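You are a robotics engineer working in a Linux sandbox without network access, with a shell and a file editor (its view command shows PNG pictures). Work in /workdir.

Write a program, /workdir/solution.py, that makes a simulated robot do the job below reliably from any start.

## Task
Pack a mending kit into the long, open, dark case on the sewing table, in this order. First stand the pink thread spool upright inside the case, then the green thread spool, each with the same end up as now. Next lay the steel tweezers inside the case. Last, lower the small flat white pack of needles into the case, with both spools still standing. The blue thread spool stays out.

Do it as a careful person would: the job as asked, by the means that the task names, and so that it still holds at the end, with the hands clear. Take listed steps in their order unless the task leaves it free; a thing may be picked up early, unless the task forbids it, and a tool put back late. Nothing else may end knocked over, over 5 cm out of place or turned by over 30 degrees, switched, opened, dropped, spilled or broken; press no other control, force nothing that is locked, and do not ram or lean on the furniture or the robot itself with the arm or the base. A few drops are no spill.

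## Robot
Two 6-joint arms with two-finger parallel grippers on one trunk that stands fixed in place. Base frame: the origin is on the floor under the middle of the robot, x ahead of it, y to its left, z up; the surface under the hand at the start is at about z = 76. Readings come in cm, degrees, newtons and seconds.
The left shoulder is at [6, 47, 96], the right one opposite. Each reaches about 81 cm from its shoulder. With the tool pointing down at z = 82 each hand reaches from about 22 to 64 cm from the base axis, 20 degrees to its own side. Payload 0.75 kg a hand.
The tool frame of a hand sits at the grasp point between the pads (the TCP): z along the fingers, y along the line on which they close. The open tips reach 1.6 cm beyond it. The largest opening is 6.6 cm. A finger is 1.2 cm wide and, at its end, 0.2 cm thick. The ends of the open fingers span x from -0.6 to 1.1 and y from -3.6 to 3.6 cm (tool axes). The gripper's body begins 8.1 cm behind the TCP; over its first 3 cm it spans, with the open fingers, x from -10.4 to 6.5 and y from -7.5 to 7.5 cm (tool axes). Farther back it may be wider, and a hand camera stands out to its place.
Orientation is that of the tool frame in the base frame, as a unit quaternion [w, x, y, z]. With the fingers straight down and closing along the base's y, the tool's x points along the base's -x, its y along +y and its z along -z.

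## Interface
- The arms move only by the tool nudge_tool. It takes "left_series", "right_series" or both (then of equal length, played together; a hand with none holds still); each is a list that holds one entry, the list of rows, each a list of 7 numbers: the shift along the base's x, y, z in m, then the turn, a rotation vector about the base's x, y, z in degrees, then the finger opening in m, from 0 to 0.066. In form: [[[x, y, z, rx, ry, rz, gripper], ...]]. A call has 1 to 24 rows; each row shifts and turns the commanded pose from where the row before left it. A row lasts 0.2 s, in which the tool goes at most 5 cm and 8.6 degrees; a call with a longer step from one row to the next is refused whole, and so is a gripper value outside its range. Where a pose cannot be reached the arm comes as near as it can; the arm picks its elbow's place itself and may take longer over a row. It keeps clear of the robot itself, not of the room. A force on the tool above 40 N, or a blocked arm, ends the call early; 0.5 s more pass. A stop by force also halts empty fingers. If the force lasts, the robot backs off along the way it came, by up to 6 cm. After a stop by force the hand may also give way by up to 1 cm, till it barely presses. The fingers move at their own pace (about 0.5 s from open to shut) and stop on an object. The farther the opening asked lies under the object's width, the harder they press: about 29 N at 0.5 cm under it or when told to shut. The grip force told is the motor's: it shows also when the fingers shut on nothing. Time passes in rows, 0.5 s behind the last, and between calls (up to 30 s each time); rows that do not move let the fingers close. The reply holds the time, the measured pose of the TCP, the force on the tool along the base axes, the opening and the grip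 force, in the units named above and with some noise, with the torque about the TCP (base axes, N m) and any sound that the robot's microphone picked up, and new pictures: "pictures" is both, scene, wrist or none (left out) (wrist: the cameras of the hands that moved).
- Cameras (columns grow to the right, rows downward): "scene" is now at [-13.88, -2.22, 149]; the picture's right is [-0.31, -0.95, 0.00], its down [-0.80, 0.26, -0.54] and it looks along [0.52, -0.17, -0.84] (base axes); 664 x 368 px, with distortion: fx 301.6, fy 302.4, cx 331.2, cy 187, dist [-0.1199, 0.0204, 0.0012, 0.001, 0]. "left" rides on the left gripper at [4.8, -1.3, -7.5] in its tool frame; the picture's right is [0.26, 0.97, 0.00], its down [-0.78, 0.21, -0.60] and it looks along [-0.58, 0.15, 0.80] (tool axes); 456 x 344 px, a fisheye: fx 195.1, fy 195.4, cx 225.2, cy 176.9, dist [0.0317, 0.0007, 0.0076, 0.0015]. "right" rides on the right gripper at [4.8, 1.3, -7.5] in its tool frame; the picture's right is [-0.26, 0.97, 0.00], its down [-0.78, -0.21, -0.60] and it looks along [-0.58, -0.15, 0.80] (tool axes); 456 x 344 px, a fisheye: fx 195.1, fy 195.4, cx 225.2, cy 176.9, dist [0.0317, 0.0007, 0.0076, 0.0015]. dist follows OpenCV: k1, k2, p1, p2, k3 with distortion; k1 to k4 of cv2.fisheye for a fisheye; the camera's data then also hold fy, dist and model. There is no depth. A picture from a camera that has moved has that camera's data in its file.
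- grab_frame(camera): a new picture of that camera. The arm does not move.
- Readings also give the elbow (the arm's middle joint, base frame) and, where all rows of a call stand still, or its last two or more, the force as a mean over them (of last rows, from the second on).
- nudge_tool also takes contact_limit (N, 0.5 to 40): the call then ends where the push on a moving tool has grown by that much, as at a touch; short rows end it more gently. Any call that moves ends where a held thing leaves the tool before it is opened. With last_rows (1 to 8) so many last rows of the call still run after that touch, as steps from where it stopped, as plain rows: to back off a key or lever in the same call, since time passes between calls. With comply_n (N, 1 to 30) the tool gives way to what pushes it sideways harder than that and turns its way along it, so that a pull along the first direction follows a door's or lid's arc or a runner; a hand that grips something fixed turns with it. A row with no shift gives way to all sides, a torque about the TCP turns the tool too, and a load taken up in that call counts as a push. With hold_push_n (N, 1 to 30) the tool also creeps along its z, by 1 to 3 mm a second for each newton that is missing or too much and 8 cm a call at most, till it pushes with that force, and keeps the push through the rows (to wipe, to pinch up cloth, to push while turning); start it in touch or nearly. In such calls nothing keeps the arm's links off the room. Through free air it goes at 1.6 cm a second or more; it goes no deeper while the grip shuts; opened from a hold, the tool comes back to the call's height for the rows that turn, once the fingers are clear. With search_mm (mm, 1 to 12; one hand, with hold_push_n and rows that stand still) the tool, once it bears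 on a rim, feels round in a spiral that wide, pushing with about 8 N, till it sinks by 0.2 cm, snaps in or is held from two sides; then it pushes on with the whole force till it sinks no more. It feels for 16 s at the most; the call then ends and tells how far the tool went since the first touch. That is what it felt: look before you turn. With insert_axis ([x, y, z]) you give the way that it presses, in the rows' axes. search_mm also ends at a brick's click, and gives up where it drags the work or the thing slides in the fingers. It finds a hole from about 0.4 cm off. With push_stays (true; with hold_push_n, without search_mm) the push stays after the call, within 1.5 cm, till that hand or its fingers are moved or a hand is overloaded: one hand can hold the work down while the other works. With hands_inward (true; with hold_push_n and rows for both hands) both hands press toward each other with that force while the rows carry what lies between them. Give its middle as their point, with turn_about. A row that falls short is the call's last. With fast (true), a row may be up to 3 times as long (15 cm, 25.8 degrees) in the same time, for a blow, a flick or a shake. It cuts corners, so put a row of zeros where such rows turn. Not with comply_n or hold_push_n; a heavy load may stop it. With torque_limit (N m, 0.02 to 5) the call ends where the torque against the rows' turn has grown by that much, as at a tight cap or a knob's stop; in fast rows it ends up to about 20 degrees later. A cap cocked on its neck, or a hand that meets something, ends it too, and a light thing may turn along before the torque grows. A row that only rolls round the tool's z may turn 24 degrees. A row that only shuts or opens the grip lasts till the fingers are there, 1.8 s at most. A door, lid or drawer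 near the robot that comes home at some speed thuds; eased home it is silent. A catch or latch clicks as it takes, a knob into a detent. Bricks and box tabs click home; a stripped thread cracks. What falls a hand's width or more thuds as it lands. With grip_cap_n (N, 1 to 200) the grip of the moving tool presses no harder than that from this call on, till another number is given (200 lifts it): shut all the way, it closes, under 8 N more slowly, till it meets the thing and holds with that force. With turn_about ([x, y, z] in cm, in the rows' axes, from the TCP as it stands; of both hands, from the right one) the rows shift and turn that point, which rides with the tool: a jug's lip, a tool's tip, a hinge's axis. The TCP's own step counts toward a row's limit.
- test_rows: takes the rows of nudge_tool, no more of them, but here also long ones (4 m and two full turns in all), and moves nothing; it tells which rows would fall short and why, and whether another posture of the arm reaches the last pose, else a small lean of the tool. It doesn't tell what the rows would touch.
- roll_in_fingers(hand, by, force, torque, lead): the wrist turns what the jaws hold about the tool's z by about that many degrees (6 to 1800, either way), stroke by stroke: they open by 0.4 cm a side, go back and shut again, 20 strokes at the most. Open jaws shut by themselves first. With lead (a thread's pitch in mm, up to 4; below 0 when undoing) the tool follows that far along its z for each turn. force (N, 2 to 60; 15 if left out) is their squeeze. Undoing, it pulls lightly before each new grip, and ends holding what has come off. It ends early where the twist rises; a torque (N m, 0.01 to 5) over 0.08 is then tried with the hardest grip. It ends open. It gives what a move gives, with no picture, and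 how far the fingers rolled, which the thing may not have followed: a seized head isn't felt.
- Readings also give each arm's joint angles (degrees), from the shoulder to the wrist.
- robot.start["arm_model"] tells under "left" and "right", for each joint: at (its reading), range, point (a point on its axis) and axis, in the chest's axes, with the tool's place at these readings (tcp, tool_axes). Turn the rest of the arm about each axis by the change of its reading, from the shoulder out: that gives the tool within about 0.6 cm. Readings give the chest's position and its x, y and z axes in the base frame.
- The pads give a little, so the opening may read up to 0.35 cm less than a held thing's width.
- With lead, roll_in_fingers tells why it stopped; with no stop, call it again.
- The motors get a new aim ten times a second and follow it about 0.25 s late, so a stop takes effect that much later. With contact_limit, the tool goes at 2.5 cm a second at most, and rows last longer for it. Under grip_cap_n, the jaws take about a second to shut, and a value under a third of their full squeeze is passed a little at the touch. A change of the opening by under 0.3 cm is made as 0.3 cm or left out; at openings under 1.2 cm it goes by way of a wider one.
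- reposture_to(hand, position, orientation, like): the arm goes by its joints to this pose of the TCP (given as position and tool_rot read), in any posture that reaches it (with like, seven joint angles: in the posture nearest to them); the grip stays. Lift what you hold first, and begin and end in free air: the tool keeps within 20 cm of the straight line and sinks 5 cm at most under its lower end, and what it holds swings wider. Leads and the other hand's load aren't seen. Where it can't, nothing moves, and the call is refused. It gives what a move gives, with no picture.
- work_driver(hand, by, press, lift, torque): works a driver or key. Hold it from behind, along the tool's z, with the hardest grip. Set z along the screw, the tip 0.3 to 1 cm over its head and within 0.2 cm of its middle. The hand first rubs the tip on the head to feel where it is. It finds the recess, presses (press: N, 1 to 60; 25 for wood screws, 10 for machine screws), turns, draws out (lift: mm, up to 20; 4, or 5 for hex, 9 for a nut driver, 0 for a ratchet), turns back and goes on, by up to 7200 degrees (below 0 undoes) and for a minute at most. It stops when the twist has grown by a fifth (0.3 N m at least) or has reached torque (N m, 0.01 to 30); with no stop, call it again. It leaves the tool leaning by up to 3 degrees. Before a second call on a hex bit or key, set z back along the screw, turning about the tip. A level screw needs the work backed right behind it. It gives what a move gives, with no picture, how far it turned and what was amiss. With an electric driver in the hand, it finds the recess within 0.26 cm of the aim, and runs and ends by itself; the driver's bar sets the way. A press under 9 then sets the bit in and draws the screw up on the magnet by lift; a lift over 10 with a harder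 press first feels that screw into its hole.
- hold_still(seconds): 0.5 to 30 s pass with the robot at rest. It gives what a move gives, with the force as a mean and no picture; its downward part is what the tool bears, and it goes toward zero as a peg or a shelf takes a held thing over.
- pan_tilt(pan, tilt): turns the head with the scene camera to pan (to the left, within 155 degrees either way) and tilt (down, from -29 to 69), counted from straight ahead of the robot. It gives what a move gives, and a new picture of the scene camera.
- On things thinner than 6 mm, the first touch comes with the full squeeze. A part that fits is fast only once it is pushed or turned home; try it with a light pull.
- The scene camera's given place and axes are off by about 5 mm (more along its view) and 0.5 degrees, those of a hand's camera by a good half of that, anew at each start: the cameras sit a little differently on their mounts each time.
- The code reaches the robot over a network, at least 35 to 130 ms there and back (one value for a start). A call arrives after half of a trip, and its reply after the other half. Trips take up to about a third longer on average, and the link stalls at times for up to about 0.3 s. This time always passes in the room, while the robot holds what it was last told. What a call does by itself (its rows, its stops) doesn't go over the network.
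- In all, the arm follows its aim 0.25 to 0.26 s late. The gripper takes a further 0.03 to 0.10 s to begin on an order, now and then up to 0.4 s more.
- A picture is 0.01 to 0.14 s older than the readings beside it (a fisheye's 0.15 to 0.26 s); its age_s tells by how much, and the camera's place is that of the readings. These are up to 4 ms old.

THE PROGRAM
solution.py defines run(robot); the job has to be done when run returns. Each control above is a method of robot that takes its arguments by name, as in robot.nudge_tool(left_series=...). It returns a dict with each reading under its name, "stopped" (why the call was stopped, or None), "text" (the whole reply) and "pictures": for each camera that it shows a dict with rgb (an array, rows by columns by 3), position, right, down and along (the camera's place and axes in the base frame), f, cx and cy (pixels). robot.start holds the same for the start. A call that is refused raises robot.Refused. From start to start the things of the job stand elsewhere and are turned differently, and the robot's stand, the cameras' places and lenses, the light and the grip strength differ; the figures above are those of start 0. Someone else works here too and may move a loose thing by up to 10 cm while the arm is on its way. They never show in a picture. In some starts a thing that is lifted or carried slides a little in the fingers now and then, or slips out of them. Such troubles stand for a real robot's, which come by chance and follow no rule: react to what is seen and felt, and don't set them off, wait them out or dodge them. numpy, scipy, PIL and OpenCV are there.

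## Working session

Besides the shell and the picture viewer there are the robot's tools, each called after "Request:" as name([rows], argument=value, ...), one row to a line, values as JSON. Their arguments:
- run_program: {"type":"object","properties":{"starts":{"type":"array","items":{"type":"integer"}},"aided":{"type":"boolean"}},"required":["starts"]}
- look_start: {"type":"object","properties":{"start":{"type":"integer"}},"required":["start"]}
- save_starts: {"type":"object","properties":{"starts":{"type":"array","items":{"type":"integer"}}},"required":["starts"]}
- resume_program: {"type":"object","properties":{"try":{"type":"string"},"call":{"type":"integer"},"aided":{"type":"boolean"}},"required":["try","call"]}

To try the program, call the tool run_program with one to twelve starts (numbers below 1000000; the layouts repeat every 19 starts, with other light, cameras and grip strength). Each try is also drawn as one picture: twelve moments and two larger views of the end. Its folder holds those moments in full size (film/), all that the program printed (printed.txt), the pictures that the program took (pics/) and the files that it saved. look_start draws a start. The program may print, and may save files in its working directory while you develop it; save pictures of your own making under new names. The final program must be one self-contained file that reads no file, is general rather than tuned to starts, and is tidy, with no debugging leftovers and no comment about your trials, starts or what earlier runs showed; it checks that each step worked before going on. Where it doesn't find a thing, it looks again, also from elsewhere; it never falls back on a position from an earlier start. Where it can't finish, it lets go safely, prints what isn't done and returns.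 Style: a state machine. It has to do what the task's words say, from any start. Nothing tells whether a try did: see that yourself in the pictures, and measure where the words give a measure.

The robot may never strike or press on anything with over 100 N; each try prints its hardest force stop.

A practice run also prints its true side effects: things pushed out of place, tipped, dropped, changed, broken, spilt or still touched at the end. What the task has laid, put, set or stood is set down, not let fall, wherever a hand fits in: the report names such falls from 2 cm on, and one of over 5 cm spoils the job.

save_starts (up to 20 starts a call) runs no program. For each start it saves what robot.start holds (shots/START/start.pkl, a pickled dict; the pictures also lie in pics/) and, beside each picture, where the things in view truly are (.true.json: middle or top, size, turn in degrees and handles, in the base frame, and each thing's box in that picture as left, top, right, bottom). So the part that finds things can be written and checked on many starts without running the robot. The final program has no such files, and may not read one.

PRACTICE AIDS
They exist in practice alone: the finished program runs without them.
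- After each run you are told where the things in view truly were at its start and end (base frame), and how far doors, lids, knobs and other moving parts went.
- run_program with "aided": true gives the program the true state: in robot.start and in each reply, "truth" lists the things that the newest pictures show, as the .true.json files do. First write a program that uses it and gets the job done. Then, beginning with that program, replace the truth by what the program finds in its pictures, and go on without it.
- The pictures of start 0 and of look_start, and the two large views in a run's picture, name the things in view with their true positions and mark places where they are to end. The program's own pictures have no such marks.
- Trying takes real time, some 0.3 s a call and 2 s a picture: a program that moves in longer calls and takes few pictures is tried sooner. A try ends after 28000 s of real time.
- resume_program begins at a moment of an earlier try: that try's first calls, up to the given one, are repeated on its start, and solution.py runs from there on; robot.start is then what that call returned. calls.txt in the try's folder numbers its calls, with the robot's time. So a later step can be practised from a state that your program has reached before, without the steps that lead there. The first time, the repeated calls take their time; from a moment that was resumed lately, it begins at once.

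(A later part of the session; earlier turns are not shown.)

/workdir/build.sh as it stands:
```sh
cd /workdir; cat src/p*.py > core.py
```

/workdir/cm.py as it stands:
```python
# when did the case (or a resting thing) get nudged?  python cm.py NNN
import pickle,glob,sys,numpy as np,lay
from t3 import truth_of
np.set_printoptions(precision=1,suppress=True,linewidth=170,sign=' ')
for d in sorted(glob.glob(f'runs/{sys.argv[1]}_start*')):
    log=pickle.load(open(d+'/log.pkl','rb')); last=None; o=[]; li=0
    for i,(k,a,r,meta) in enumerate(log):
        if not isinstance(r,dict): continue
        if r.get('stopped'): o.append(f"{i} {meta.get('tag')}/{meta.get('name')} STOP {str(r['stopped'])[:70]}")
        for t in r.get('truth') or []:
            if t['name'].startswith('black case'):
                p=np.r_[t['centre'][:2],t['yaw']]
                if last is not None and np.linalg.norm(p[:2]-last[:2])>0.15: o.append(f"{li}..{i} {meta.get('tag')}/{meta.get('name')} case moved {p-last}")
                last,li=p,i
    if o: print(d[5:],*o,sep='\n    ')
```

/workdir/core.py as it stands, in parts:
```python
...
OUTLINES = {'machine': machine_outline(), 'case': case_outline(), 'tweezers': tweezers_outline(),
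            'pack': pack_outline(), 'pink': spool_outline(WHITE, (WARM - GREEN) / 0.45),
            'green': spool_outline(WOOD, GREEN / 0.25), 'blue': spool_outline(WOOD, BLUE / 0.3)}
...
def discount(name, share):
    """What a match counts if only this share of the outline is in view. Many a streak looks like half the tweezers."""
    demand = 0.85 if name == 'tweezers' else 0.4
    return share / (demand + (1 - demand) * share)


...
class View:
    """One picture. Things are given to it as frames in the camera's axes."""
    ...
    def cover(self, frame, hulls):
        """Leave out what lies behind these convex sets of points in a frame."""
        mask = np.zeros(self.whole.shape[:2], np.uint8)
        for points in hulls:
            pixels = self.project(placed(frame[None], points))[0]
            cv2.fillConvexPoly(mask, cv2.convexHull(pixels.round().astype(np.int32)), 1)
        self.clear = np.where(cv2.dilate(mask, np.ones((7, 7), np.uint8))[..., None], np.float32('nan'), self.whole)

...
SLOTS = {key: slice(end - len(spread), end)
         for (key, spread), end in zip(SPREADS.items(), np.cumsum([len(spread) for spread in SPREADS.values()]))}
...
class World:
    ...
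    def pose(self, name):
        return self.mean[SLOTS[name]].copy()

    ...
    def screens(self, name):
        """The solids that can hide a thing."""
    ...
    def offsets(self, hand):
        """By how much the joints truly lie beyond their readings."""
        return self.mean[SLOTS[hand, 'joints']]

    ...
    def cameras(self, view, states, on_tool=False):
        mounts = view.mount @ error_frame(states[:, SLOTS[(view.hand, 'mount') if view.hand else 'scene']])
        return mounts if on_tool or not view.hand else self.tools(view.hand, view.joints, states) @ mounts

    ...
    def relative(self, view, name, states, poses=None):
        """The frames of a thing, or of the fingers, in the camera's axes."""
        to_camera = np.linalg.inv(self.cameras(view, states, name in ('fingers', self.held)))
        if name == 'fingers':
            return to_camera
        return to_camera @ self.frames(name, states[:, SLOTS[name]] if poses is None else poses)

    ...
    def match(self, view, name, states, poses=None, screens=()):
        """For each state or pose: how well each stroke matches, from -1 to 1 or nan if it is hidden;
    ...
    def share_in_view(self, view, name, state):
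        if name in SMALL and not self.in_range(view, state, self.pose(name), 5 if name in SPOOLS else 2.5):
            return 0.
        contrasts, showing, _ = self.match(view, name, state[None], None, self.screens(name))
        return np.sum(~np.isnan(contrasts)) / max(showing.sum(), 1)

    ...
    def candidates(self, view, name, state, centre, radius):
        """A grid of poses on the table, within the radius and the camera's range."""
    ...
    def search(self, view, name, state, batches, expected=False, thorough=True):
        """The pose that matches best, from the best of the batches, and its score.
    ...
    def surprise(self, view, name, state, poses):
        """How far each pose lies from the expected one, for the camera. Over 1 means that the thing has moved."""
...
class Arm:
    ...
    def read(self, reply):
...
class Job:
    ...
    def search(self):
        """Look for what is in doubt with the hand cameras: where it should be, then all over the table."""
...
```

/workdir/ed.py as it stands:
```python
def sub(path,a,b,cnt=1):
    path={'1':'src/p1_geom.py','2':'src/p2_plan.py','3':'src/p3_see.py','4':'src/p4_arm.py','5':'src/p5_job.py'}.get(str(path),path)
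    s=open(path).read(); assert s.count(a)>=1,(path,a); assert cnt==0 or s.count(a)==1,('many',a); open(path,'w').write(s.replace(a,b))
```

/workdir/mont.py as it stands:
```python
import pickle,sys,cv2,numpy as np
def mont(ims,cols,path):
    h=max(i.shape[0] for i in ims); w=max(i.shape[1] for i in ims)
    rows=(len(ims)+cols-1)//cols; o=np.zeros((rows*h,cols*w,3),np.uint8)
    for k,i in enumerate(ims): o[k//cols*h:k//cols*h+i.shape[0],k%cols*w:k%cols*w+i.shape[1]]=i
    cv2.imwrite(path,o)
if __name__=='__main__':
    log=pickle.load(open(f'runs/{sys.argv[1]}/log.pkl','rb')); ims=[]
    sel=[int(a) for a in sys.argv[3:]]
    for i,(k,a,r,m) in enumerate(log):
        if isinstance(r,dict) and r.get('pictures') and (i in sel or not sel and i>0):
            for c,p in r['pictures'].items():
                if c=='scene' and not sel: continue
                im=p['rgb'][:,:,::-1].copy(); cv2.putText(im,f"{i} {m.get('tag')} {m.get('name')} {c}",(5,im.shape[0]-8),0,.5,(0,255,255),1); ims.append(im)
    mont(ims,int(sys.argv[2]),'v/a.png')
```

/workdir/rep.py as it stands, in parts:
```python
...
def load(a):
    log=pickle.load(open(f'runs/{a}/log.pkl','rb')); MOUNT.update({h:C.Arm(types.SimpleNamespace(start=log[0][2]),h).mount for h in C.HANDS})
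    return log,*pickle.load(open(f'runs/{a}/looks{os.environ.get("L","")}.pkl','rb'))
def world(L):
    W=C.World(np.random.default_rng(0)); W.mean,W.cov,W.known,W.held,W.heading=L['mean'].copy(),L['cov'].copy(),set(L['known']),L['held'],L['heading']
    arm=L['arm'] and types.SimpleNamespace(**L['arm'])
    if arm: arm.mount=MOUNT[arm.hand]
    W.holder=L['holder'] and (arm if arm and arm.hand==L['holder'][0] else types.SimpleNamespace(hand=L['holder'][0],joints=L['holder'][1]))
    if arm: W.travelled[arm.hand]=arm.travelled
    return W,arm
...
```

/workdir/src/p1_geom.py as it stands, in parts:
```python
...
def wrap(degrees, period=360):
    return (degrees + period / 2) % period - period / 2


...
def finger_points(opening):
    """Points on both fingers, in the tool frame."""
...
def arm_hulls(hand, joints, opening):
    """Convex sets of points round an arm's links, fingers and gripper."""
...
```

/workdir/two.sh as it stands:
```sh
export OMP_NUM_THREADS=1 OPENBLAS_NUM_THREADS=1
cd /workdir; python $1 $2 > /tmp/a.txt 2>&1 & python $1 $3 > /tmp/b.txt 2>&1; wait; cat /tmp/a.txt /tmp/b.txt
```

Request:
run_program(starts=[122,123,124,125,126,135], aided=true)

```text
start 122: the program ran to its end; ended at 273 s after 124 calls; force stops 0; side effects: none; picture: runs/025_start122/film.png
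truly, at the start (base frame, cm): thread spool middle [36.5, 13.0, 78.1], turned -161.0 degrees; thread spool middle [30.4, -10.8, 78.1], turned 107.0 degrees; tweezers middle [38.6, 25.4, 76.4], turned -79.0 degrees; black case of eyelet boxes middle [54.2, 1.3, 80.3], turned -86.0 degrees; sealed pack of machine needles middle [28.9, 5.3, 76.4], turned -177.0 degrees; handwheel middle [48.0, 27.3, 93.5], turned to 0.0 degrees (shut 0.0, open 360.0); lamp key middle [50.6, 34.8, 102.5], slid to -0.0 (shut 0.0, open 0.3); reverse lever middle [40.1, 39.7, 89.2], turned to -0.0 degrees (shut 0.0, open 22.0); seam key middle [50.6, 42.5, 102.5], slid to -0.0 (shut 0.0, open 0.3); winder latch middle [48.3, 48.8, 100.3], turned to 0.0 degrees (shut 0.0, open 48.0); stitch length dial middle [40.9, 48.8, 89.2], turned to 90.0 degrees (shut 0.0, open 180.0); winder spindle middle [50.0, 52.5, 99.6], turned to 0.0 degrees (shut 0.0, open 360.0); thread spool middle [55.9, -23.0, 78.1], turned -90.0 degrees; main switch middle [64.5, 22.0, 82.6], turned to 180.0 degrees (shut 0.0, open 180.0); table drawer middle [43.6, -6.0, 66.3], slid to 0.0 (shut 0.0, open 25.0); thread cone middle [76.5, 14.5, 92.9], turned -90.0 degrees
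truly, at the end (base frame, cm): thread spool middle [56.4, 5.7, 78.5], turned 166.0 degrees; eyelet case top [54.2, 1.3, 76.4], turned -86.0 degrees; thread spool middle [57.2, -8.0, 78.5], turned -134.0 degrees; tweezers middle [53.5, 9.0, 76.8], turned 92.0 degrees; black case of eyelet boxes middle [54.2, 1.3, 80.3], turned -86.0 degrees; sealed pack of machine needles middle [55.4, -0.9, 76.8], turned 94.0 degrees; winder latch middle [48.3, 48.8, 100.3], turned to 0.0 degrees (shut 0.0, open 48.0); winder spindle middle [50.0, 52.5, 99.6], turned to 0.0 degrees (shut 0.0, open 360.0); seam key middle [50.6, 42.5, 102.5], slid to -0.0 (shut 0.0, open 0.3); stitch length dial middle [40.9, 48.8, 89.2], turned to 90.0 degrees (shut 0.0, open 180.0); tack key middle [50.6, 38.6, 102.5], slid to -0.0 (shut 0.0, open 0.3); reverse lever middle [40.1, 39.7, 89.2], turned to -0.0 degrees (shut 0.0, open 22.0); lamp key middle [50.6, 34.8, 102.5], slid to -0.0 (shut 0.0, open 0.3); foot pressure screw middle [49.8, 71.3, 101.9], turned to 135.0 degrees (shut 0.0, open 270.0); handwheel middle [48.0, 27.3, 93.5], turned to 0.0 degrees (shut 0.0, open 360.0)
truly, parts that move: handwheel turns from 0 (shut) to 360 (open) degrees: 0 at the start, 0 to 0 on the way, 0 at the end; lamp key slides from 0 (shut) to 3 (open) mm: -0 at the start, -0 to -0 on the way, -0 at the end; reverse lever turns from 0 (shut) to 22 (open) degrees: -0 at the start, -0 to -0 on the way, -0 at the end; seam key slides from 0 (shut) to 3 (open) mm: -0 at the start, -0 to -0 on the way, -0 at the end; winder latch turns from 0 (shut) to 48 (open) degrees: 0 at the start, 0 to 0 on the way, 0 at the end; stitch length dial turns from 0 (shut) to 180 (open) degrees: 90 at the start, 90 to 90 on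 the way, 90 at the end; winder spindle turns from 0 (shut) to 360 (open) degrees: 0 at the start, 0 to 0 on the way, 0 at the end; main switch turns from 0 (shut) to 180 (open) degrees: 180 at the start, 180 to 180 on the way, 180 at the end
Setback: the pink spool must have been moved
The kit is packed.

start 123: the program ran to its end; ended at 410 s after 184 calls; force stops 0; side effects: none; picture: runs/025_start123/film.png
truly, at the start (base frame, cm): thread spool middle [54.7, 23.2, 78.1], turned 35.0 degrees; thread spool middle [43.2, -6.6, 78.1], turned -18.0 degrees; tweezers middle [31.3, 18.6, 76.4], turned 112.0 degrees; black case of eyelet boxes middle [56.1, 0.2, 80.3], turned -98.0 degrees; sealed pack of machine needles middle [37.8, -14.7, 76.4], turned -39.0 degrees; handwheel middle [48.0, 27.3, 93.5], turned to 0.0 degrees (shut 0.0, open 360.0); reverse lever middle [40.1, 39.7, 89.2], turned to -0.0 degrees (shut 0.0, open 22.0); winder latch middle [48.3, 48.8, 100.3], turned to 0.0 degrees (shut 0.0, open 48.0); stitch length dial middle [40.9, 48.8, 89.2], turned to 90.0 degrees (shut 0.0, open 180.0); main switch middle [64.5, 22.0, 82.6], turned to 180.0 degrees (shut 0.0, open 180.0); table drawer middle [43.6, -6.0, 66.3], slid to 0.0 (shut 0.0, open 25.0)
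truly, at the end (base frame, cm): thread spool middle [58.4, 9.3, 78.5], turned -39.0 degrees; thread spool middle [57.6, -6.4, 78.5], turned 32.0 degrees; black case of eyelet boxes middle [56.1, 0.2, 80.3], turned -98.0 degrees; sealed pack of machine needles middle [57.5, 2.2, 76.8], turned 76.0 degrees; winder latch middle [48.3, 48.8, 100.3], turned to 0.0 degrees (shut 0.0, open 48.0); winder spindle middle [50.0, 52.5, 99.6], turned to 0.0 degrees (shut 0.0, open 360.0); seam key middle [50.6, 42.5, 102.5], slid to -0.0 (shut 0.0, open 0.3); stitch length dial middle [40.9, 48.8, 89.2], turned to 90.0 degrees (shut 0.0, open 180.0); tack key middle [50.6, 38.6, 102.5], slid to -0.0 (shut 0.0, open 0.3); reverse lever middle [40.1, 39.7, 89.2], turned to -0.0 degrees (shut 0.0, open 22.0); lamp key middle [50.6, 34.8, 102.5], slid to -0.0 (shut 0.0, open 0.3); foot pressure screw middle [49.8, 71.3, 101.9], turned to 135.0 degrees (shut 0.0, open 270.0); handwheel middle [48.0, 27.3, 93.5], turned to 0.0 degrees (shut 0.0, open 360.0)
truly, parts that move: handwheel turns from 0 (shut) to 360 (open) degrees: 0 at the start, 0 to 0 on the way, 0 at the end; reverse lever turns from 0 (shut) to 22 (open) degrees: -0 at the start, -0 to -0 on the way, -0 at the end; winder latch turns from 0 (shut) to 48 (open) degrees: 0 at the start, 0 to 0 on the way, 0 at the end; stitch length dial turns from 0 (shut) to 180 (open) degrees: 90 at the start, 90 to 90 on the way, 90 at the end; main switch turns from 0 (shut) to 180 (open) degrees: 180 at the start, 180 to 180 on the way, 180 at the end; table drawer slides from 0 (shut) to 250 (open) mm: 0 at the start, 0 to 0 on the way, 0 at the end; pre-tension nut turns from 0 (shut) to 270 (open) degrees: 135 at the start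, 135 to 135 on the way, 135 at the end; foot pressure screw turns from 0 (shut) to 270 (open) degrees: 135 at the start, 135 to 135 on the way, 135 at the end
The kit is packed.

start 124: the program ran to its end; ended at 292 s after 118 calls; force stops 1, the hardest at 40 N; side effects: none; picture: runs/025_start124/film.png
truly, at the start (base frame, cm): thread spool middle [41.3, 6.6, 78.1], turned -25.0 degrees; thread spool middle [37.2, -25.6, 78.1], turned -146.0 degrees; tweezers middle [30.0, 0.9, 76.4], turned -120.0 degrees; black case of eyelet boxes middle [52.8, -0.9, 80.3], turned -85.0 degrees; sealed pack of machine needles middle [29.7, -24.9, 76.4], turned -164.0 degrees; handwheel middle [48.0, 17.3, 93.5], turned to 0.0 degrees (shut 0.0, open 360.0); lamp key middle [50.6, 24.8, 102.5], slid to -0.0 (shut 0.0, open 0.3); reverse lever middle [40.1, 29.7, 89.2], turned to -0.0 degrees (shut 0.0, open 22.0); winder latch middle [48.3, 38.8, 100.3], turned to 0.0 degrees (shut 0.0, open 48.0); stitch length dial middle [40.9, 38.8, 89.2], turned to 90.0 degrees (shut 0.0, open 180.0); winder spindle middle [50.0, 42.5, 99.6], turned to 0.0 degrees (shut 0.0, open 360.0); thread spool middle [54.5, -33.0, 78.1], turned -90.0 degrees; main switch middle [64.5, 12.0, 82.6], turned to 180.0 degrees (shut 0.0, open 180.0)
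truly, at the end (base frame, cm): thread spool middle [55.7, -3.6, 78.5], turned -56.0 degrees; eyelet case top [52.8, -0.9, 76.4], turned -85.0 degrees; thread spool middle [52.5, -5.7, 78.5], turned 131.0 degrees; tweezers middle [52.9, 6.8, 76.8], turned -85.0 degrees; black case of eyelet boxes middle [52.8, -0.9, 80.3], turned -85.0 degrees; sealed pack of machine needles middle [54.1, -11.4, 76.8], turned -90.0 degrees; pre-tension nut middle [41.3, 57.5, 98.0], turned to 135.0 degrees (shut 0.0, open 270.0); foot pressure screw middle [49.8, 61.3, 101.9], turned to 135.0 degrees (shut 0.0, open 270.0); winder latch middle [48.3, 38.8, 100.3], turned to 0.0 degrees (shut 0.0, open 48.0); winder spindle middle [50.0, 42.5, 99.6], turned to 0.0 degrees (shut 0.0, open 360.0); stitch length dial middle [40.9, 38.8, 89.2], turned to 90.0 degrees (shut 0.0, open 180.0); seam key middle [50.6, 32.5, 102.5], slid to -0.0 (shut 0.0, open 0.3); tack key middle [50.6, 28.7, 102.5], slid to -0.0 (shut 0.0, open 0.3); reverse lever middle [40.1, 29.7, 89.2], turned to -0.0 degrees (shut 0.0, open 22.0); lamp key middle [50.6, 24.8, 102.5], slid to -0.0 (shut 0.0, open 0.3)
truly, parts that move: handwheel turns from 0 (shut) to 360 (open) degrees: 0 at the start, 0 to 0 on the way, 0 at the end; lamp key slides from 0 (shut) to 3 (open) mm: -0 at the start, -0 to -0 on the way, -0 at the end; reverse lever turns from 0 (shut) to 22 (open) degrees: -0 at the start, -0 to -0 on the way, -0 at the end; winder latch turns from 0 (shut) to 48 (open) degrees: 0 at the start, 0 to 0 on the way, 0 at the end; stitch length dial turns from 0 (shut) to 180 (open) degrees: 90 at the start, 90 to 90 on the way, 90 at the end; winder spindle turns from 0 (shut) to 360 (open) degrees: 0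 at the start, 0 to 0 on the way, 0 at the end; main switch turns from 0 (shut) to 180 (open) degrees: 180 at the start, 180 to 180 on the way, 180 at the end; foot pressure screw turns from 0 (shut) to 270 (open) degrees: 135 at the start, 135 to 135 on the way, 135 at the end
Setback: there is too little room round the pink spool
The kit is packed.

start 125: the program ran to its end; ended at 283 s after 139 calls; force stops 0; side effects: none; picture: runs/025_start125/film.png
truly, at the start (base frame, cm): thread spool middle [46.0, 16.4, 78.1], turned 131.0 degrees; thread spool middle [29.9, -24.7, 78.1], turned 56.0 degrees; tweezers middle [27.0, 15.3, 76.4], turned 133.0 degrees; black case of eyelet boxes middle [51.5, -5.9, 80.3], turned -86.0 degrees; sealed pack of machine needles middle [36.7, -15.4, 76.4], turned 16.0 degrees; handwheel middle [43.0, 22.3, 93.5], turned to 0.0 degrees (shut 0.0, open 360.0); lamp key middle [45.6, 29.8, 102.5], slid to -0.0 (shut 0.0, open 0.3); tack key middle [45.6, 33.7, 102.5], slid to -0.0 (shut 0.0, open 0.3); reverse lever middle [35.1, 34.7, 89.2], turned to -0.0 degrees (shut 0.0, open 22.0); seam key middle [45.6, 37.5, 102.5], slid to -0.0 (shut 0.0, open 0.3); main switch middle [59.5, 17.0, 82.6], turned to 180.0 degrees (shut 0.0, open 180.0); stitch length dial middle [35.9, 43.8, 89.2], turned to 90.0 degrees (shut 0.0, open 180.0); thread cone middle [71.5, 9.5, 92.9], turned -90.0 degrees; thread spool middle [55.0, -30.0, 78.1], turned -90.0 degrees; thread cone middle [71.5, -3.5, 92.9], turned -90.0 degrees; table drawer middle [38.6, -11.0, 66.3], slid to 0.0 (shut 0.0, open 25.0)
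truly, at the end (base frame, cm): thread spool middle [54.5, -14.9, 78.5], turned 139.0 degrees; eyelet case top [51.5, -5.9, 76.4], turned -86.0 degrees; thread spool middle [50.5, -14.7, 78.5], turned 16.0 degrees; tweezers middle [51.0, 2.1, 76.8], turned -84.0 degrees; black case of eyelet boxes middle [51.5, -5.9, 80.3], turned -86.0 degrees; sealed pack of machine needles middle [52.4, -8.1, 76.8], turned 95.0 degrees; pre-tension nut middle [36.3, 62.5, 98.0], turned to 135.0 degrees (shut 0.0, open 270.0); winder latch middle [43.3, 43.8, 100.3], turned to 0.0 degrees (shut 0.0, open 48.0); winder spindle middle [45.0, 47.5, 99.6], turned to 0.0 degrees (shut 0.0, open 360.0); seam key middle [45.6, 37.5, 102.5], slid to -0.0 (shut 0.0, open 0.3); foot pressure screw middle [44.8, 66.3, 101.9], turned to 135.0 degrees (shut 0.0, open 270.0); stitch length dial middle [35.9, 43.8, 89.2], turned to 90.0 degrees (shut 0.0, open 180.0); tack key middle [45.6, 33.7, 102.5], slid to -0.0 (shut 0.0, open 0.3); reverse lever middle [35.1, 34.7, 89.2], turned to -0.0 degrees (shut 0.0, open 22.0); tension nut middle [37.0, 62.6, 87.7], turned to 135.0 degrees (shut 0.0, open 270.0); lamp key middle [45.6, 29.8, 102.5], slid to -0.0 (shut 0.0, open 0.3)
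truly, parts that move: handwheel turns from 0 (shut) to 360 (open) degrees: 0 at the start, 0 to 0 on the way, 0 at the end; lamp key slides from 0 (shut) to 3 (open) mm: -0 at the start, -0 to -0 on the way, -0 at the end; tack key slides from 0 (shut) to 3 (open) mm: -0 at the start, -0 to -0 on the way, -0 at the end; reverse lever turns from 0 (shut) to 22 (open) degrees: -0 at the start, -0 to -0 on the way, -0 at the end; seam key slides from 0 (shut) to 3 (open) mm: -0 at the start, -0 to -0 on the way, -0 at the end; main switch turns from 0 (shut) to 180 (open) degrees: 180 at the start, 180 to 180 on the way, 180 at the end; stitch length dial turns from 0 (shut) to 180 (open) degrees: 90 at the start, 90 to 90 on the way, 90 at the end; table drawer slides from 0 (shut) to 250 (open) mm: 0 at the start, 0 to 0 on the way, 0 at the end
The kit is packed.

start 126: the program ran to its end; ended at 226 s after 111 calls; force stops 0; side effects: none; picture: runs/025_start126/film.png
truly, at the start (base frame, cm): thread spool middle [47.5, 25.2, 78.1], turned -104.0 degrees; eyelet case top [45.0, 6.5, 76.4], turned 173.0 degrees; thread spool middle [50.8, -8.1, 78.1], turned 78.0 degrees; tweezers middle [32.2, 21.1, 76.4], turned -23.0 degrees; black case of eyelet boxes middle [45.0, 6.5, 80.3], turned 173.0 degrees; sealed pack of machine needles middle [42.0, -12.8, 76.4], turned -79.0 degrees; handwheel middle [48.0, 27.3, 93.5], turned to 0.0 degrees (shut 0.0, open 360.0); lamp key middle [50.6, 34.8, 102.5], slid to -0.0 (shut 0.0, open 0.3); tack key middle [50.6, 38.6, 102.5], slid to -0.0 (shut 0.0, open 0.3); reverse lever middle [40.1, 39.7, 89.2], turned to -0.0 degrees (shut 0.0, open 22.0); winder latch middle [48.3, 48.8,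 100.3], turned to 0.0 degrees (shut 0.0, open 48.0); stitch length dial middle [40.9, 48.8, 89.2], turned to 90.0 degrees (shut 0.0, open 180.0); winder spindle middle [50.0, 52.5, 99.6], turned to 0.0 degrees (shut 0.0, open 360.0); thread spool middle [55.4, -23.0, 78.1], turned -90.0 degrees; table drawer middle [43.6, -6.0, 66.3], slid to 0.0 (shut 0.0, open 25.0); main switch middle [64.5, 22.0, 82.6], turned to 180.0 degrees (shut 0.0, open 180.0)
truly, at the end (base frame, cm): thread spool middle [43.1, 4.5, 78.5], turned 75.0 degrees; eyelet case top [44.9, 6.5, 76.4], turned 173.0 degrees; thread spool middle [43.6, 9.5, 78.5], turned 57.0 degrees; tweezers middle [51.3, 5.6, 76.8], turned -9.0 degrees; black case of eyelet boxes middle [44.9, 6.5, 80.3], turned 173.0 degrees; sealed pack of machine needles middle [35.4, 8.8, 76.8], turned 174.0 degrees; winder latch middle [48.3, 48.8, 100.3], turned to 0.0 degrees (shut 0.0, open 48.0); pre-tension nut middle [41.3, 67.5, 98.0], turned to 135.0 degrees (shut 0.0, open 270.0); winder spindle middle [50.0, 52.5, 99.6], turned to 0.0 degrees (shut 0.0, open 360.0); seam key middle [50.6, 42.5, 102.5], slid to -0.0 (shut 0.0, open 0.3); stitch length dial middle [40.9, 48.8, 89.2], turned to 90.0 degrees (shut 0.0, open 180.0); tack key middle [50.6, 38.6, 102.5], slid to -0.0 (shut 0.0, open 0.3); reverse lever middle [40.1, 39.7, 89.2], turned to -0.0 degrees (shut 0.0, open 22.0); lamp key middle [50.6, 34.8, 102.5], slid to -0.0 (shut 0.0, open 0.3); foot pressure screw middle [49.8, 71.3, 101.9], turned to 135.0 degrees (shut 0.0, open 270.0); handwheel middle [48.0, 27.3, 93.5], turned to 0.0 degrees (shut 0.0, open 360.0)
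truly, parts that move: handwheel turns from 0 (shut) to 360 (open) degrees: 0 at the start, 0 to 0 on the way, 0 at the end; lamp key slides from 0 (shut) to 3 (open) mm: -0 at the start, -0 to -0 on the way, -0 at the end; tack key slides from 0 (shut) to 3 (open) mm: -0 at the start, -0 to -0 on the way, -0 at the end; reverse lever turns from 0 (shut) to 22 (open) degrees: -0 at the start, -0 to -0 on the way, -0 at the end; winder latch turns from 0 (shut) to 48 (open) degrees: 0 at the start, 0 to 0 on the way, 0 at the end; stitch length dial turns from 0 (shut) to 180 (open) degrees: 90 at the start, 90 to 90 on the way, 90 at the end; winder spindle turns from 0 (shut) to 360 (open) degrees: 0 at the start, 0 to 0 on the way, 0 at the end; table drawer slides from 0 (shut) to 250 (open) mm: 0 at the start, 0 to 0 on the way, 0 at the end
The kit is packed.

start 135: the program ran to its end; ended at 289 s after 133 calls; force stops 0; side effects: none; picture: runs/025_start135/film.png
truly, at the start (base frame, cm): thread spool middle [53.7, 74.7, 78.1], turned 48.0 degrees; thread spool middle [68.4, 33.7, 78.1], turned -97.0 degrees; tweezers middle [44.5, 56.9, 76.4], turned -29.0 degrees; black case of eyelet boxes middle [73.3, 60.5, 80.3], turned -32.0 degrees; sealed pack of machine needles middle [59.6, 47.9, 76.4], turned -105.0 degrees; handwheel middle [50.0, 74.4, 93.5], turned to 0.0 degrees (shut 0.0, open 360.0); lamp key middle [46.5, 81.6, 102.5], slid to -0.0 (shut 0.0, open 0.3); reverse lever middle [35.6, 77.7, 89.2], turned to -0.0 degrees (shut 0.0, open 22.0); tack key middle [43.8, 84.3, 102.5], slid to -0.0 (shut 0.0, open 0.3)
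truly, at the end (base frame, cm): thread spool middle [67.5, 67.0, 78.5], turned -70.0 degrees; eyelet case top [73.3, 60.5, 76.4], turned -32.0 degrees; thread spool middle [64.2, 64.8, 78.5], turned -25.0 degrees; tweezers middle [71.6, 61.1, 76.8], turned -18.0 degrees; black case of eyelet boxes middle [73.3, 60.5, 80.3], turned -32.0 degrees; sealed pack of machine needles middle [73.5, 62.5, 77.4], turned -43.0 degrees; reverse lever middle [35.6, 77.7, 89.2], turned to -0.0 degrees (shut 0.0, open 22.0); lamp key middle [46.5, 81.6, 102.5], slid to -0.0 (shut 0.0, open 0.3); handwheel middle [50.0, 74.4, 93.5], turned to 0.0 degrees (shut 0.0, open 360.0); winder latch middle [35.0, 89.9, 100.3], turned to 0.0 degrees (shut 0.0, open 48.0); stitch length dial middle [29.8, 84.6, 89.2], turned to 90.0 degrees (shut 0.0, open 180.0)
truly, parts that move: handwheel turns from 0 (shut) to 360 (open) degrees: 0 at the start, 0 to 0 on the way, 0 at the end; lamp key slides from 0 (shut) to 3 (open) mm: -0 at the start, -0 to -0 on the way, -0 at the end; reverse lever turns from 0 (shut) to 22 (open) degrees: -0 at the start, -0 to -0 on the way, -0 at the end; tack key slides from 0 (shut) to 3 (open) mm: -0 at the start, -0 to -0 on the way, -0 at the end; seam key slides from 0 (shut) to 3 (open) mm: -0 at the start, -0 to -0 on the way, -0 at the end; winder latch turns from 0 (shut) to 48 (open) degrees: 0 at the start, 0 to 0 on the way, 0 at the end; stitch length dial turns from 0 (shut) to 180 (open) degrees: 90 at the start, 90 to 90 on the way, 90 at the end; main switch turns from 0 (shut) to 180 (open) degrees: 180 at the start, 180 to 180 on the way, 180 at the end
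The kit is packed.
```

```bash
cd /workdir; python cm.py 025; python rep.py 025_start123 | grep -E "plan|twe|SETB" | cut -c1-200 | tail -16; python - <<'E'
import pickle
log=pickle.load(open('runs/025_start123/log.pkl','rb'))
print([(i,t['centre']) for i,(k,a,r,m) in enumerate(log) if isinstance(r,dict) and r.get('pictures') for t in r.get('truth',[]) if t['name']=='tweezers'][-4:])
E
```

```text
025_start124
    99 grasp/pack STOP stopped in row 1 (right hand): the force on the tool passed its limit 
  6 #1 surv s |cas n1.00 (0.8 0.6 -0) |gre n0.95 (0.5 0.6) |blu n0.91 |pin n0.97 (0.6 0.8) |pac n1.00 (0.4 0.6 0) |twe n0.59 X
  0 #2 surv r |twe n0.94 X
  6 plan pink left pick [ 55.   22.9  76.  249.9 -20.    0.   -0.5   0.9   0.1  -0.2] place [ 59.1   9.5  76.4 174.3 -20.    0.    0.    0.    0.    0. ] 24s
 34 plan green right pick [ 42.9  -6.9  76.  135.  -25.    0.    0.    0.    0.    0. ] place [ 57.7  -5.8  76.4 189.7 -25.    0.    0.    0.    0.    0. ] 18s
 61 plan tweezers left pick [  30.9   18.5   76.   291.9    0.     0.     0.     0.     0.     0. ] place [  31.3    9.1   76.   270.     0.     0.     0.     0.     0.     0. ] 14s
 64 #14 appr l |twe 100% 1.00 (-0.4 -0.1 -0)
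 66 #15 desc l |twe 100% 1.00 (-0.4 -0.0 0)
 85 #18 insp l |twe 100% 1.00 (-0.3 -0.1 -0)
 90 plan tweezers right pick [ 31.3   9.   76.  269.9 -10.    0.    0.    0.    0.    0. ] place [ 54.4  -8.4  76.4 261.7 -10.   -5.9   0.1   0.    0.    0. ] 14s
 94 #21 appr r |twe 100% 1.00 (-0.3 -0.1 -0)
 96 #22 desc r |twe 100% 0.99 (-0.2 -0.1 -0)
119 #25 insp r |gre 100% 1.00 (-0.1 -0.0) |twe 100% 0.91 (-0.1 0.1 178)
121 plan pack right pick [ 37.6 -14.8  76.   51.7   0.    0.    0.    0.    0.    0. ] place [ 31.3 -10.8  76.   90.    0.    0.    0.    0.    0.    0. ] 8s
154 #33 sear r |gre 100% 1.00 (-0.0 0.0) |twe 94% 0.94 (-0.0 -0.0 179)
155 plan pack left pick [ 31.4 -11.3  76.   89.8 -15.    0.    0.    0.    0.    0. ] place [ 57.4   1.8  76.5 168.  -15.   -4.7  18.1   0.    0.    0. ] 1s
180 #38 insp l |gre 100% 1.00 (-0.1 0.2) |pac 80% 0.92 (0.5 0.0 1) |twe 75% 0.78 (-0.1 -0.1 179)
[(169, [54.4, -8.4, 76.8]), (172, [54.4, -8.4, 76.8]), (180, [54.4, -8.4, 76.8]), (183, [54.4, -8.4, 76.8])]
```

```bash
cd /workdir && cat > hm.py <<'E'
# head pictures with the arm masks
import sys,types,numpy as np,cv2,core as C,rep
from mont import mont
def heads(a):
    log,notes,looks=rep.load(a); rb=types.SimpleNamespace(start=log[0][2]); arms={h:C.Arm(rb,h) for h in C.HANDS}; i=0
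    for j,L in enumerate(looks):
        while i<L['i']:
            i+=1; k,args,r,m=log[i]; h=args.get('hand') or ([x for x in C.HANDS if x+'_series' in args]+[None])[0]
            if h and isinstance(r,dict): arms[h].read(r)
        if L['hand'] and L['i'] and 'scene' in log[L['i']][2]['pictures']: yield j,L,log[L['i']][2]['pictures'],arms
if __name__=='__main__':
    ims=[]
    for a in sys.argv[1:]:
        a,js=a.split(':'); js=list(map(int,js.split(',')))
        for j,L,pics,arms in heads(a):
            if j not in js: continue
            W,arm=rep.world(L); v=C.View(pics['scene'])
            v.cover(np.linalg.inv(W.cameras(v,W.mean[None])[0]),[p for x in arms.values() for p in C.arm_hulls(x.hand,x.joints+W.offsets(x.hand),x.opening)])
            im=pics['scene']['rgb'][:,:,::-1].copy(); m=np.isnan(v.clear[...,0]); im[m]=im[m]*[1,1,.6]+[0,0,70]
            ims.append(cv2.resize(im[20:240,130:600],None,fx=1.4,fy=1.4))
    mont(ims,2,'v/a.png')
E
python hm.py 025_start122:5,7,9,11,15,17 025_start135:6,8
```

```text
(no output)
```

View /workdir/v/a.png

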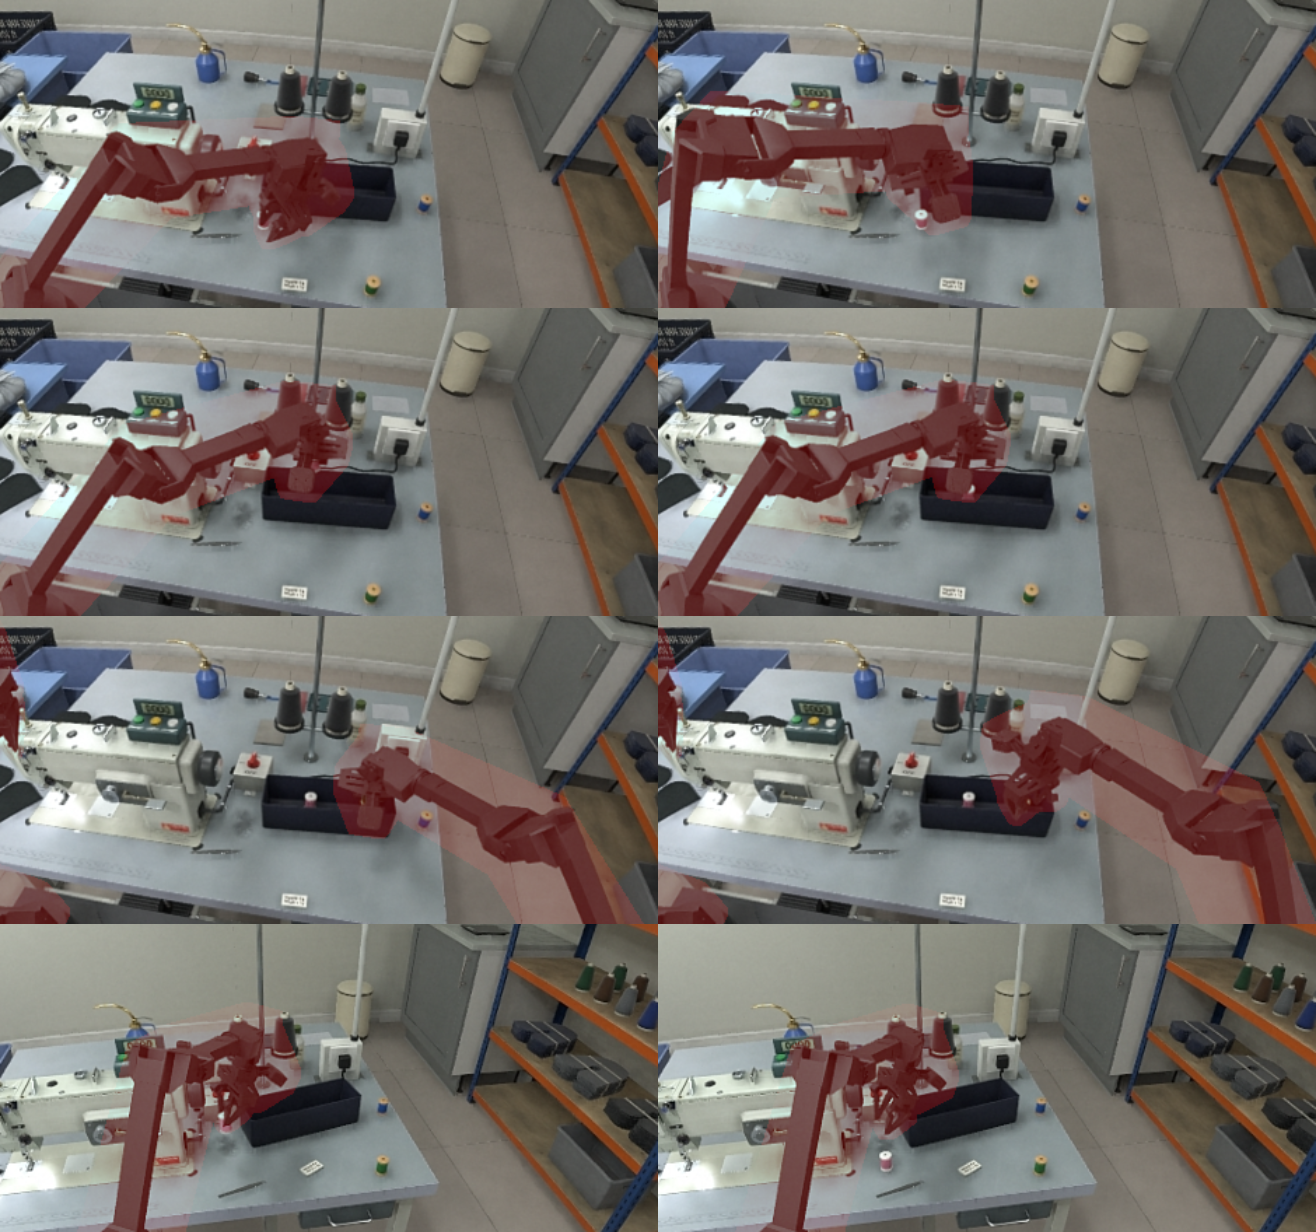

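```bash
cd /workdir && python - <<'E'
from ed import sub
sub(1,"[np.vstack([start + 4 * cube, end + 4 * cube])","[np.vstack([start + 3 * cube, end + 3 * cube])")
E
sh build.sh; cat > cv.py <<'E'
# votes for near / far case hypotheses, unmoved and with simulated shifts
import sys,pickle,time,numpy as np,core as C,rep,hm
ENDS=C.OUTLINES['case'][:,C.ALONG,1]!=0; rng=np.random.default_rng(1); out=[]
def votes(W,v,pose):
    c=W.match(v,'case',W.mean[None],pose[None],W.screens('case'))[0][0]
    return np.nansum(2*np.clip(c,0,1)-1),np.sum(c[ENDS]>.5),np.sum(c<.5)
for a in sys.argv[1:]:
    for j,L,pics,arms in hm.heads(a):
        if 'case' not in L['known']: continue
        W,arm=rep.world(L); m=W.mean.copy(); true=W.pose('case')
        vh=C.View(pics['scene']); vh.cover(np.linalg.inv(W.cameras(vh,m[None])[0]),[p for x in arms.values() for p in C.arm_hulls(x.hand,x.joints+W.offsets(x.hand),x.opening)])
        va=C.View(pics[L['hand']],arm); lv=C.finger_points(arm.opening).reshape(-1,2,5,3)
        va.cover(W.relative(va,'fingers',m[None])[0],[lv[k:k+2,s].reshape(-1,3) for k in range(len(lv)-1) for s in (0,1)])
        for kind in range(3):
            ang=true[2]+[0,rng.choice([0,180])+rng.normal()*4,rng.uniform(0,360)][kind]; d=rng.uniform(3,10)*(kind>0)
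            W.mean=m.copy(); W.mean[C.SLOTS['case']][:2]+=d*np.array([np.cos(np.radians(ang)),np.sin(np.radians(ang))]); e=W.pose('case'); s=W.mean.copy()
            for cam,v in (('head',vh),('hand',va)):
                t=time.process_time(); share=W.share_in_view(v,'case',s)
                near,ns=W.search(v,'case',s,[e+rng.normal(size=(400,3))*[.4,.4,2]],True,share>.9)
                far,fs=W.search(v,'case',s,W.candidates(v,'case',s,e,12))
                if far is None: far=near
                out.append(dict(a=a,j=j,tag=L['tag'],kind=kind,d=d,cam=cam,share=share,q=ns/max(C.discount('case',share),1e-6),fs=fs,nv=votes(W,v,near),fv=votes(W,v,far),sur=W.surprise(v,'case',s,far[None])[0],
                    ferr=np.linalg.norm((far-true)[:2]),fyaw=C.wrap(far[2]-true[2],180),nerr=np.linalg.norm((near-true)[:2]),t=time.process_time()-t))
pickle.dump(out,open(f'/tmp/cv_{sys.argv[1]}.pkl','wb'))
E
rm -f /tmp/cv_*; time bash two.sh cv.py "025_start122 025_start124 025_start135" "025_start123 025_start125 025_start126"
cat > cv2r.py <<'E'
import pickle,glob,numpy as np
np.set_printoptions(precision=1,suppress=True,linewidth=170)
R=[r for f in glob.glob('/tmp/cv_*.pkl') for r in pickle.load(open(f,'rb'))]
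for cam in('head','hand'):
    for kind in range(3):
        S=[r for r in R if r['cam']==cam and r['kind']==kind]; g=np.array([(r['fv'][0]-r['nv'][0])*(r['sur']>1) for r in S]); P=[0,2,10,25,50,75,90,98,100]
        print(cam,kind,len(S),'gain',np.percentile(g,P),'\n     share',np.percentile([100*r['share'] for r in S],P),'q',np.percentile([100*r['q'] for r in S],P),'\n     ends',np.percentile([r['nv' if kind==0 else 'fv'][1] for r in S],P),'ferr',np.percentile([r['ferr'] for r in S],P),'t %.2f'%np.mean([r['t'] for r in S]))
E
python cv2r.py
```

```text
head 0 159 gain [-4.7  0.   0.   0.   0.   0.   0.   0.   1. ] 
     share [  2.1  17.   39.6  58.3  68.8  77.1  83.3 100.  100. ] q [ 88.8  94.3  97.4  99.9 100.3 101.3 102.4 107.1 181. ] 
     ends [ 0.   3.6  7.   7.   8.  12.  14.  14.  14. ] ferr [ 0.   0.1  0.3  0.4  0.6  0.8  1.   2.1 11.1] t 0.23
head 1 159 gain [-2.8  2.2 10.9 15.2 20.5 27.2 31.2 34.1 39.4] 
     share [  0.    0.7  35.   53.1  68.8  81.2  87.5 100.  100. ] q [-6210.6 -2797.4    42.8    52.7    61.     71.2    82.7    91.2   128.4] 
     ends [ 0.   5.3  7.   7.   8.  13.  14.  14.  14. ] ferr [ 0.   0.1  0.3  0.5  0.7  0.8  1.   2.4 11.1] t 0.23
head 2 159 gain [ 0.   0.3  4.  14.2 29.8 49.7 61.9 70.6 77.8] 
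     share [  0.    9.3  31.2  50.   68.8  79.2  87.9  99.7 100. ] q [-6167.2   -10.3     1.5    10.7    33.7    62.6    74.8    86.7    93.8] 
     ends [ 0.   5.3  7.   7.   8.  13.  14.  14.  14. ] ferr [ 0.   0.2  0.3  0.5  0.7  0.9  1.1  3.  13.1] t 0.23
hand 0 159 gain [-11.4  -2.7   0.    0.    0.    1.    3.    5.9   7.8] 
     share [ 0.   0.   6.2 14.6 31.2 47.9 58.3 75.4 91.7] q [  -2162.4      82.1      94.       99.4     101.9     108.7     124.8 2672680.4 4539563.9] 
     ends [ 0.   0.   0.   0.   3.   6.   8.  11.8 14. ] ferr [ 0.   0.2  0.3  0.6  1.   7.8 10.7 12.1 12.7] t 0.25
hand 1 159 gain [-6.5 -1.9  0.   2.8  8.1 13.7 18.2 26.8 35.1] 
     share [ 0.   0.   6.2 14.6 29.2 47.9 60.4 74.  89.6] q [ -12812.1   -3374.3      32.3      57.5      77.2      95.6     109.8     141.9 8207842.1] 
     ends [ 0.  0.  0.  0.  4.  6.  8. 12. 14.] ferr [ 0.1  0.2  0.4  0.6  1.1  5.5  9.9 12.9 15.3] t 0.25
hand 2 159 gain [-2.   0.   1.2  6.1 14.1 24.  36.8 51.1 59.5] 
     share [ 0.   0.3  6.2 12.5 25.  41.7 62.5 72.6 87.5] q [  -5212.7     -21.6      -2.9       6.       29.4      63.6      97.8     126.6 1379602.3] 
     ends [ 0.  0.  0.  0.  4.  6.  8. 12. 14.] ferr [ 0.1  0.2  0.4  0.6  0.9  6.6 10.1 16.1 18.5] t 0.25
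real	2m4.876s
user	3m49.256s
sys	0m5.763s
```

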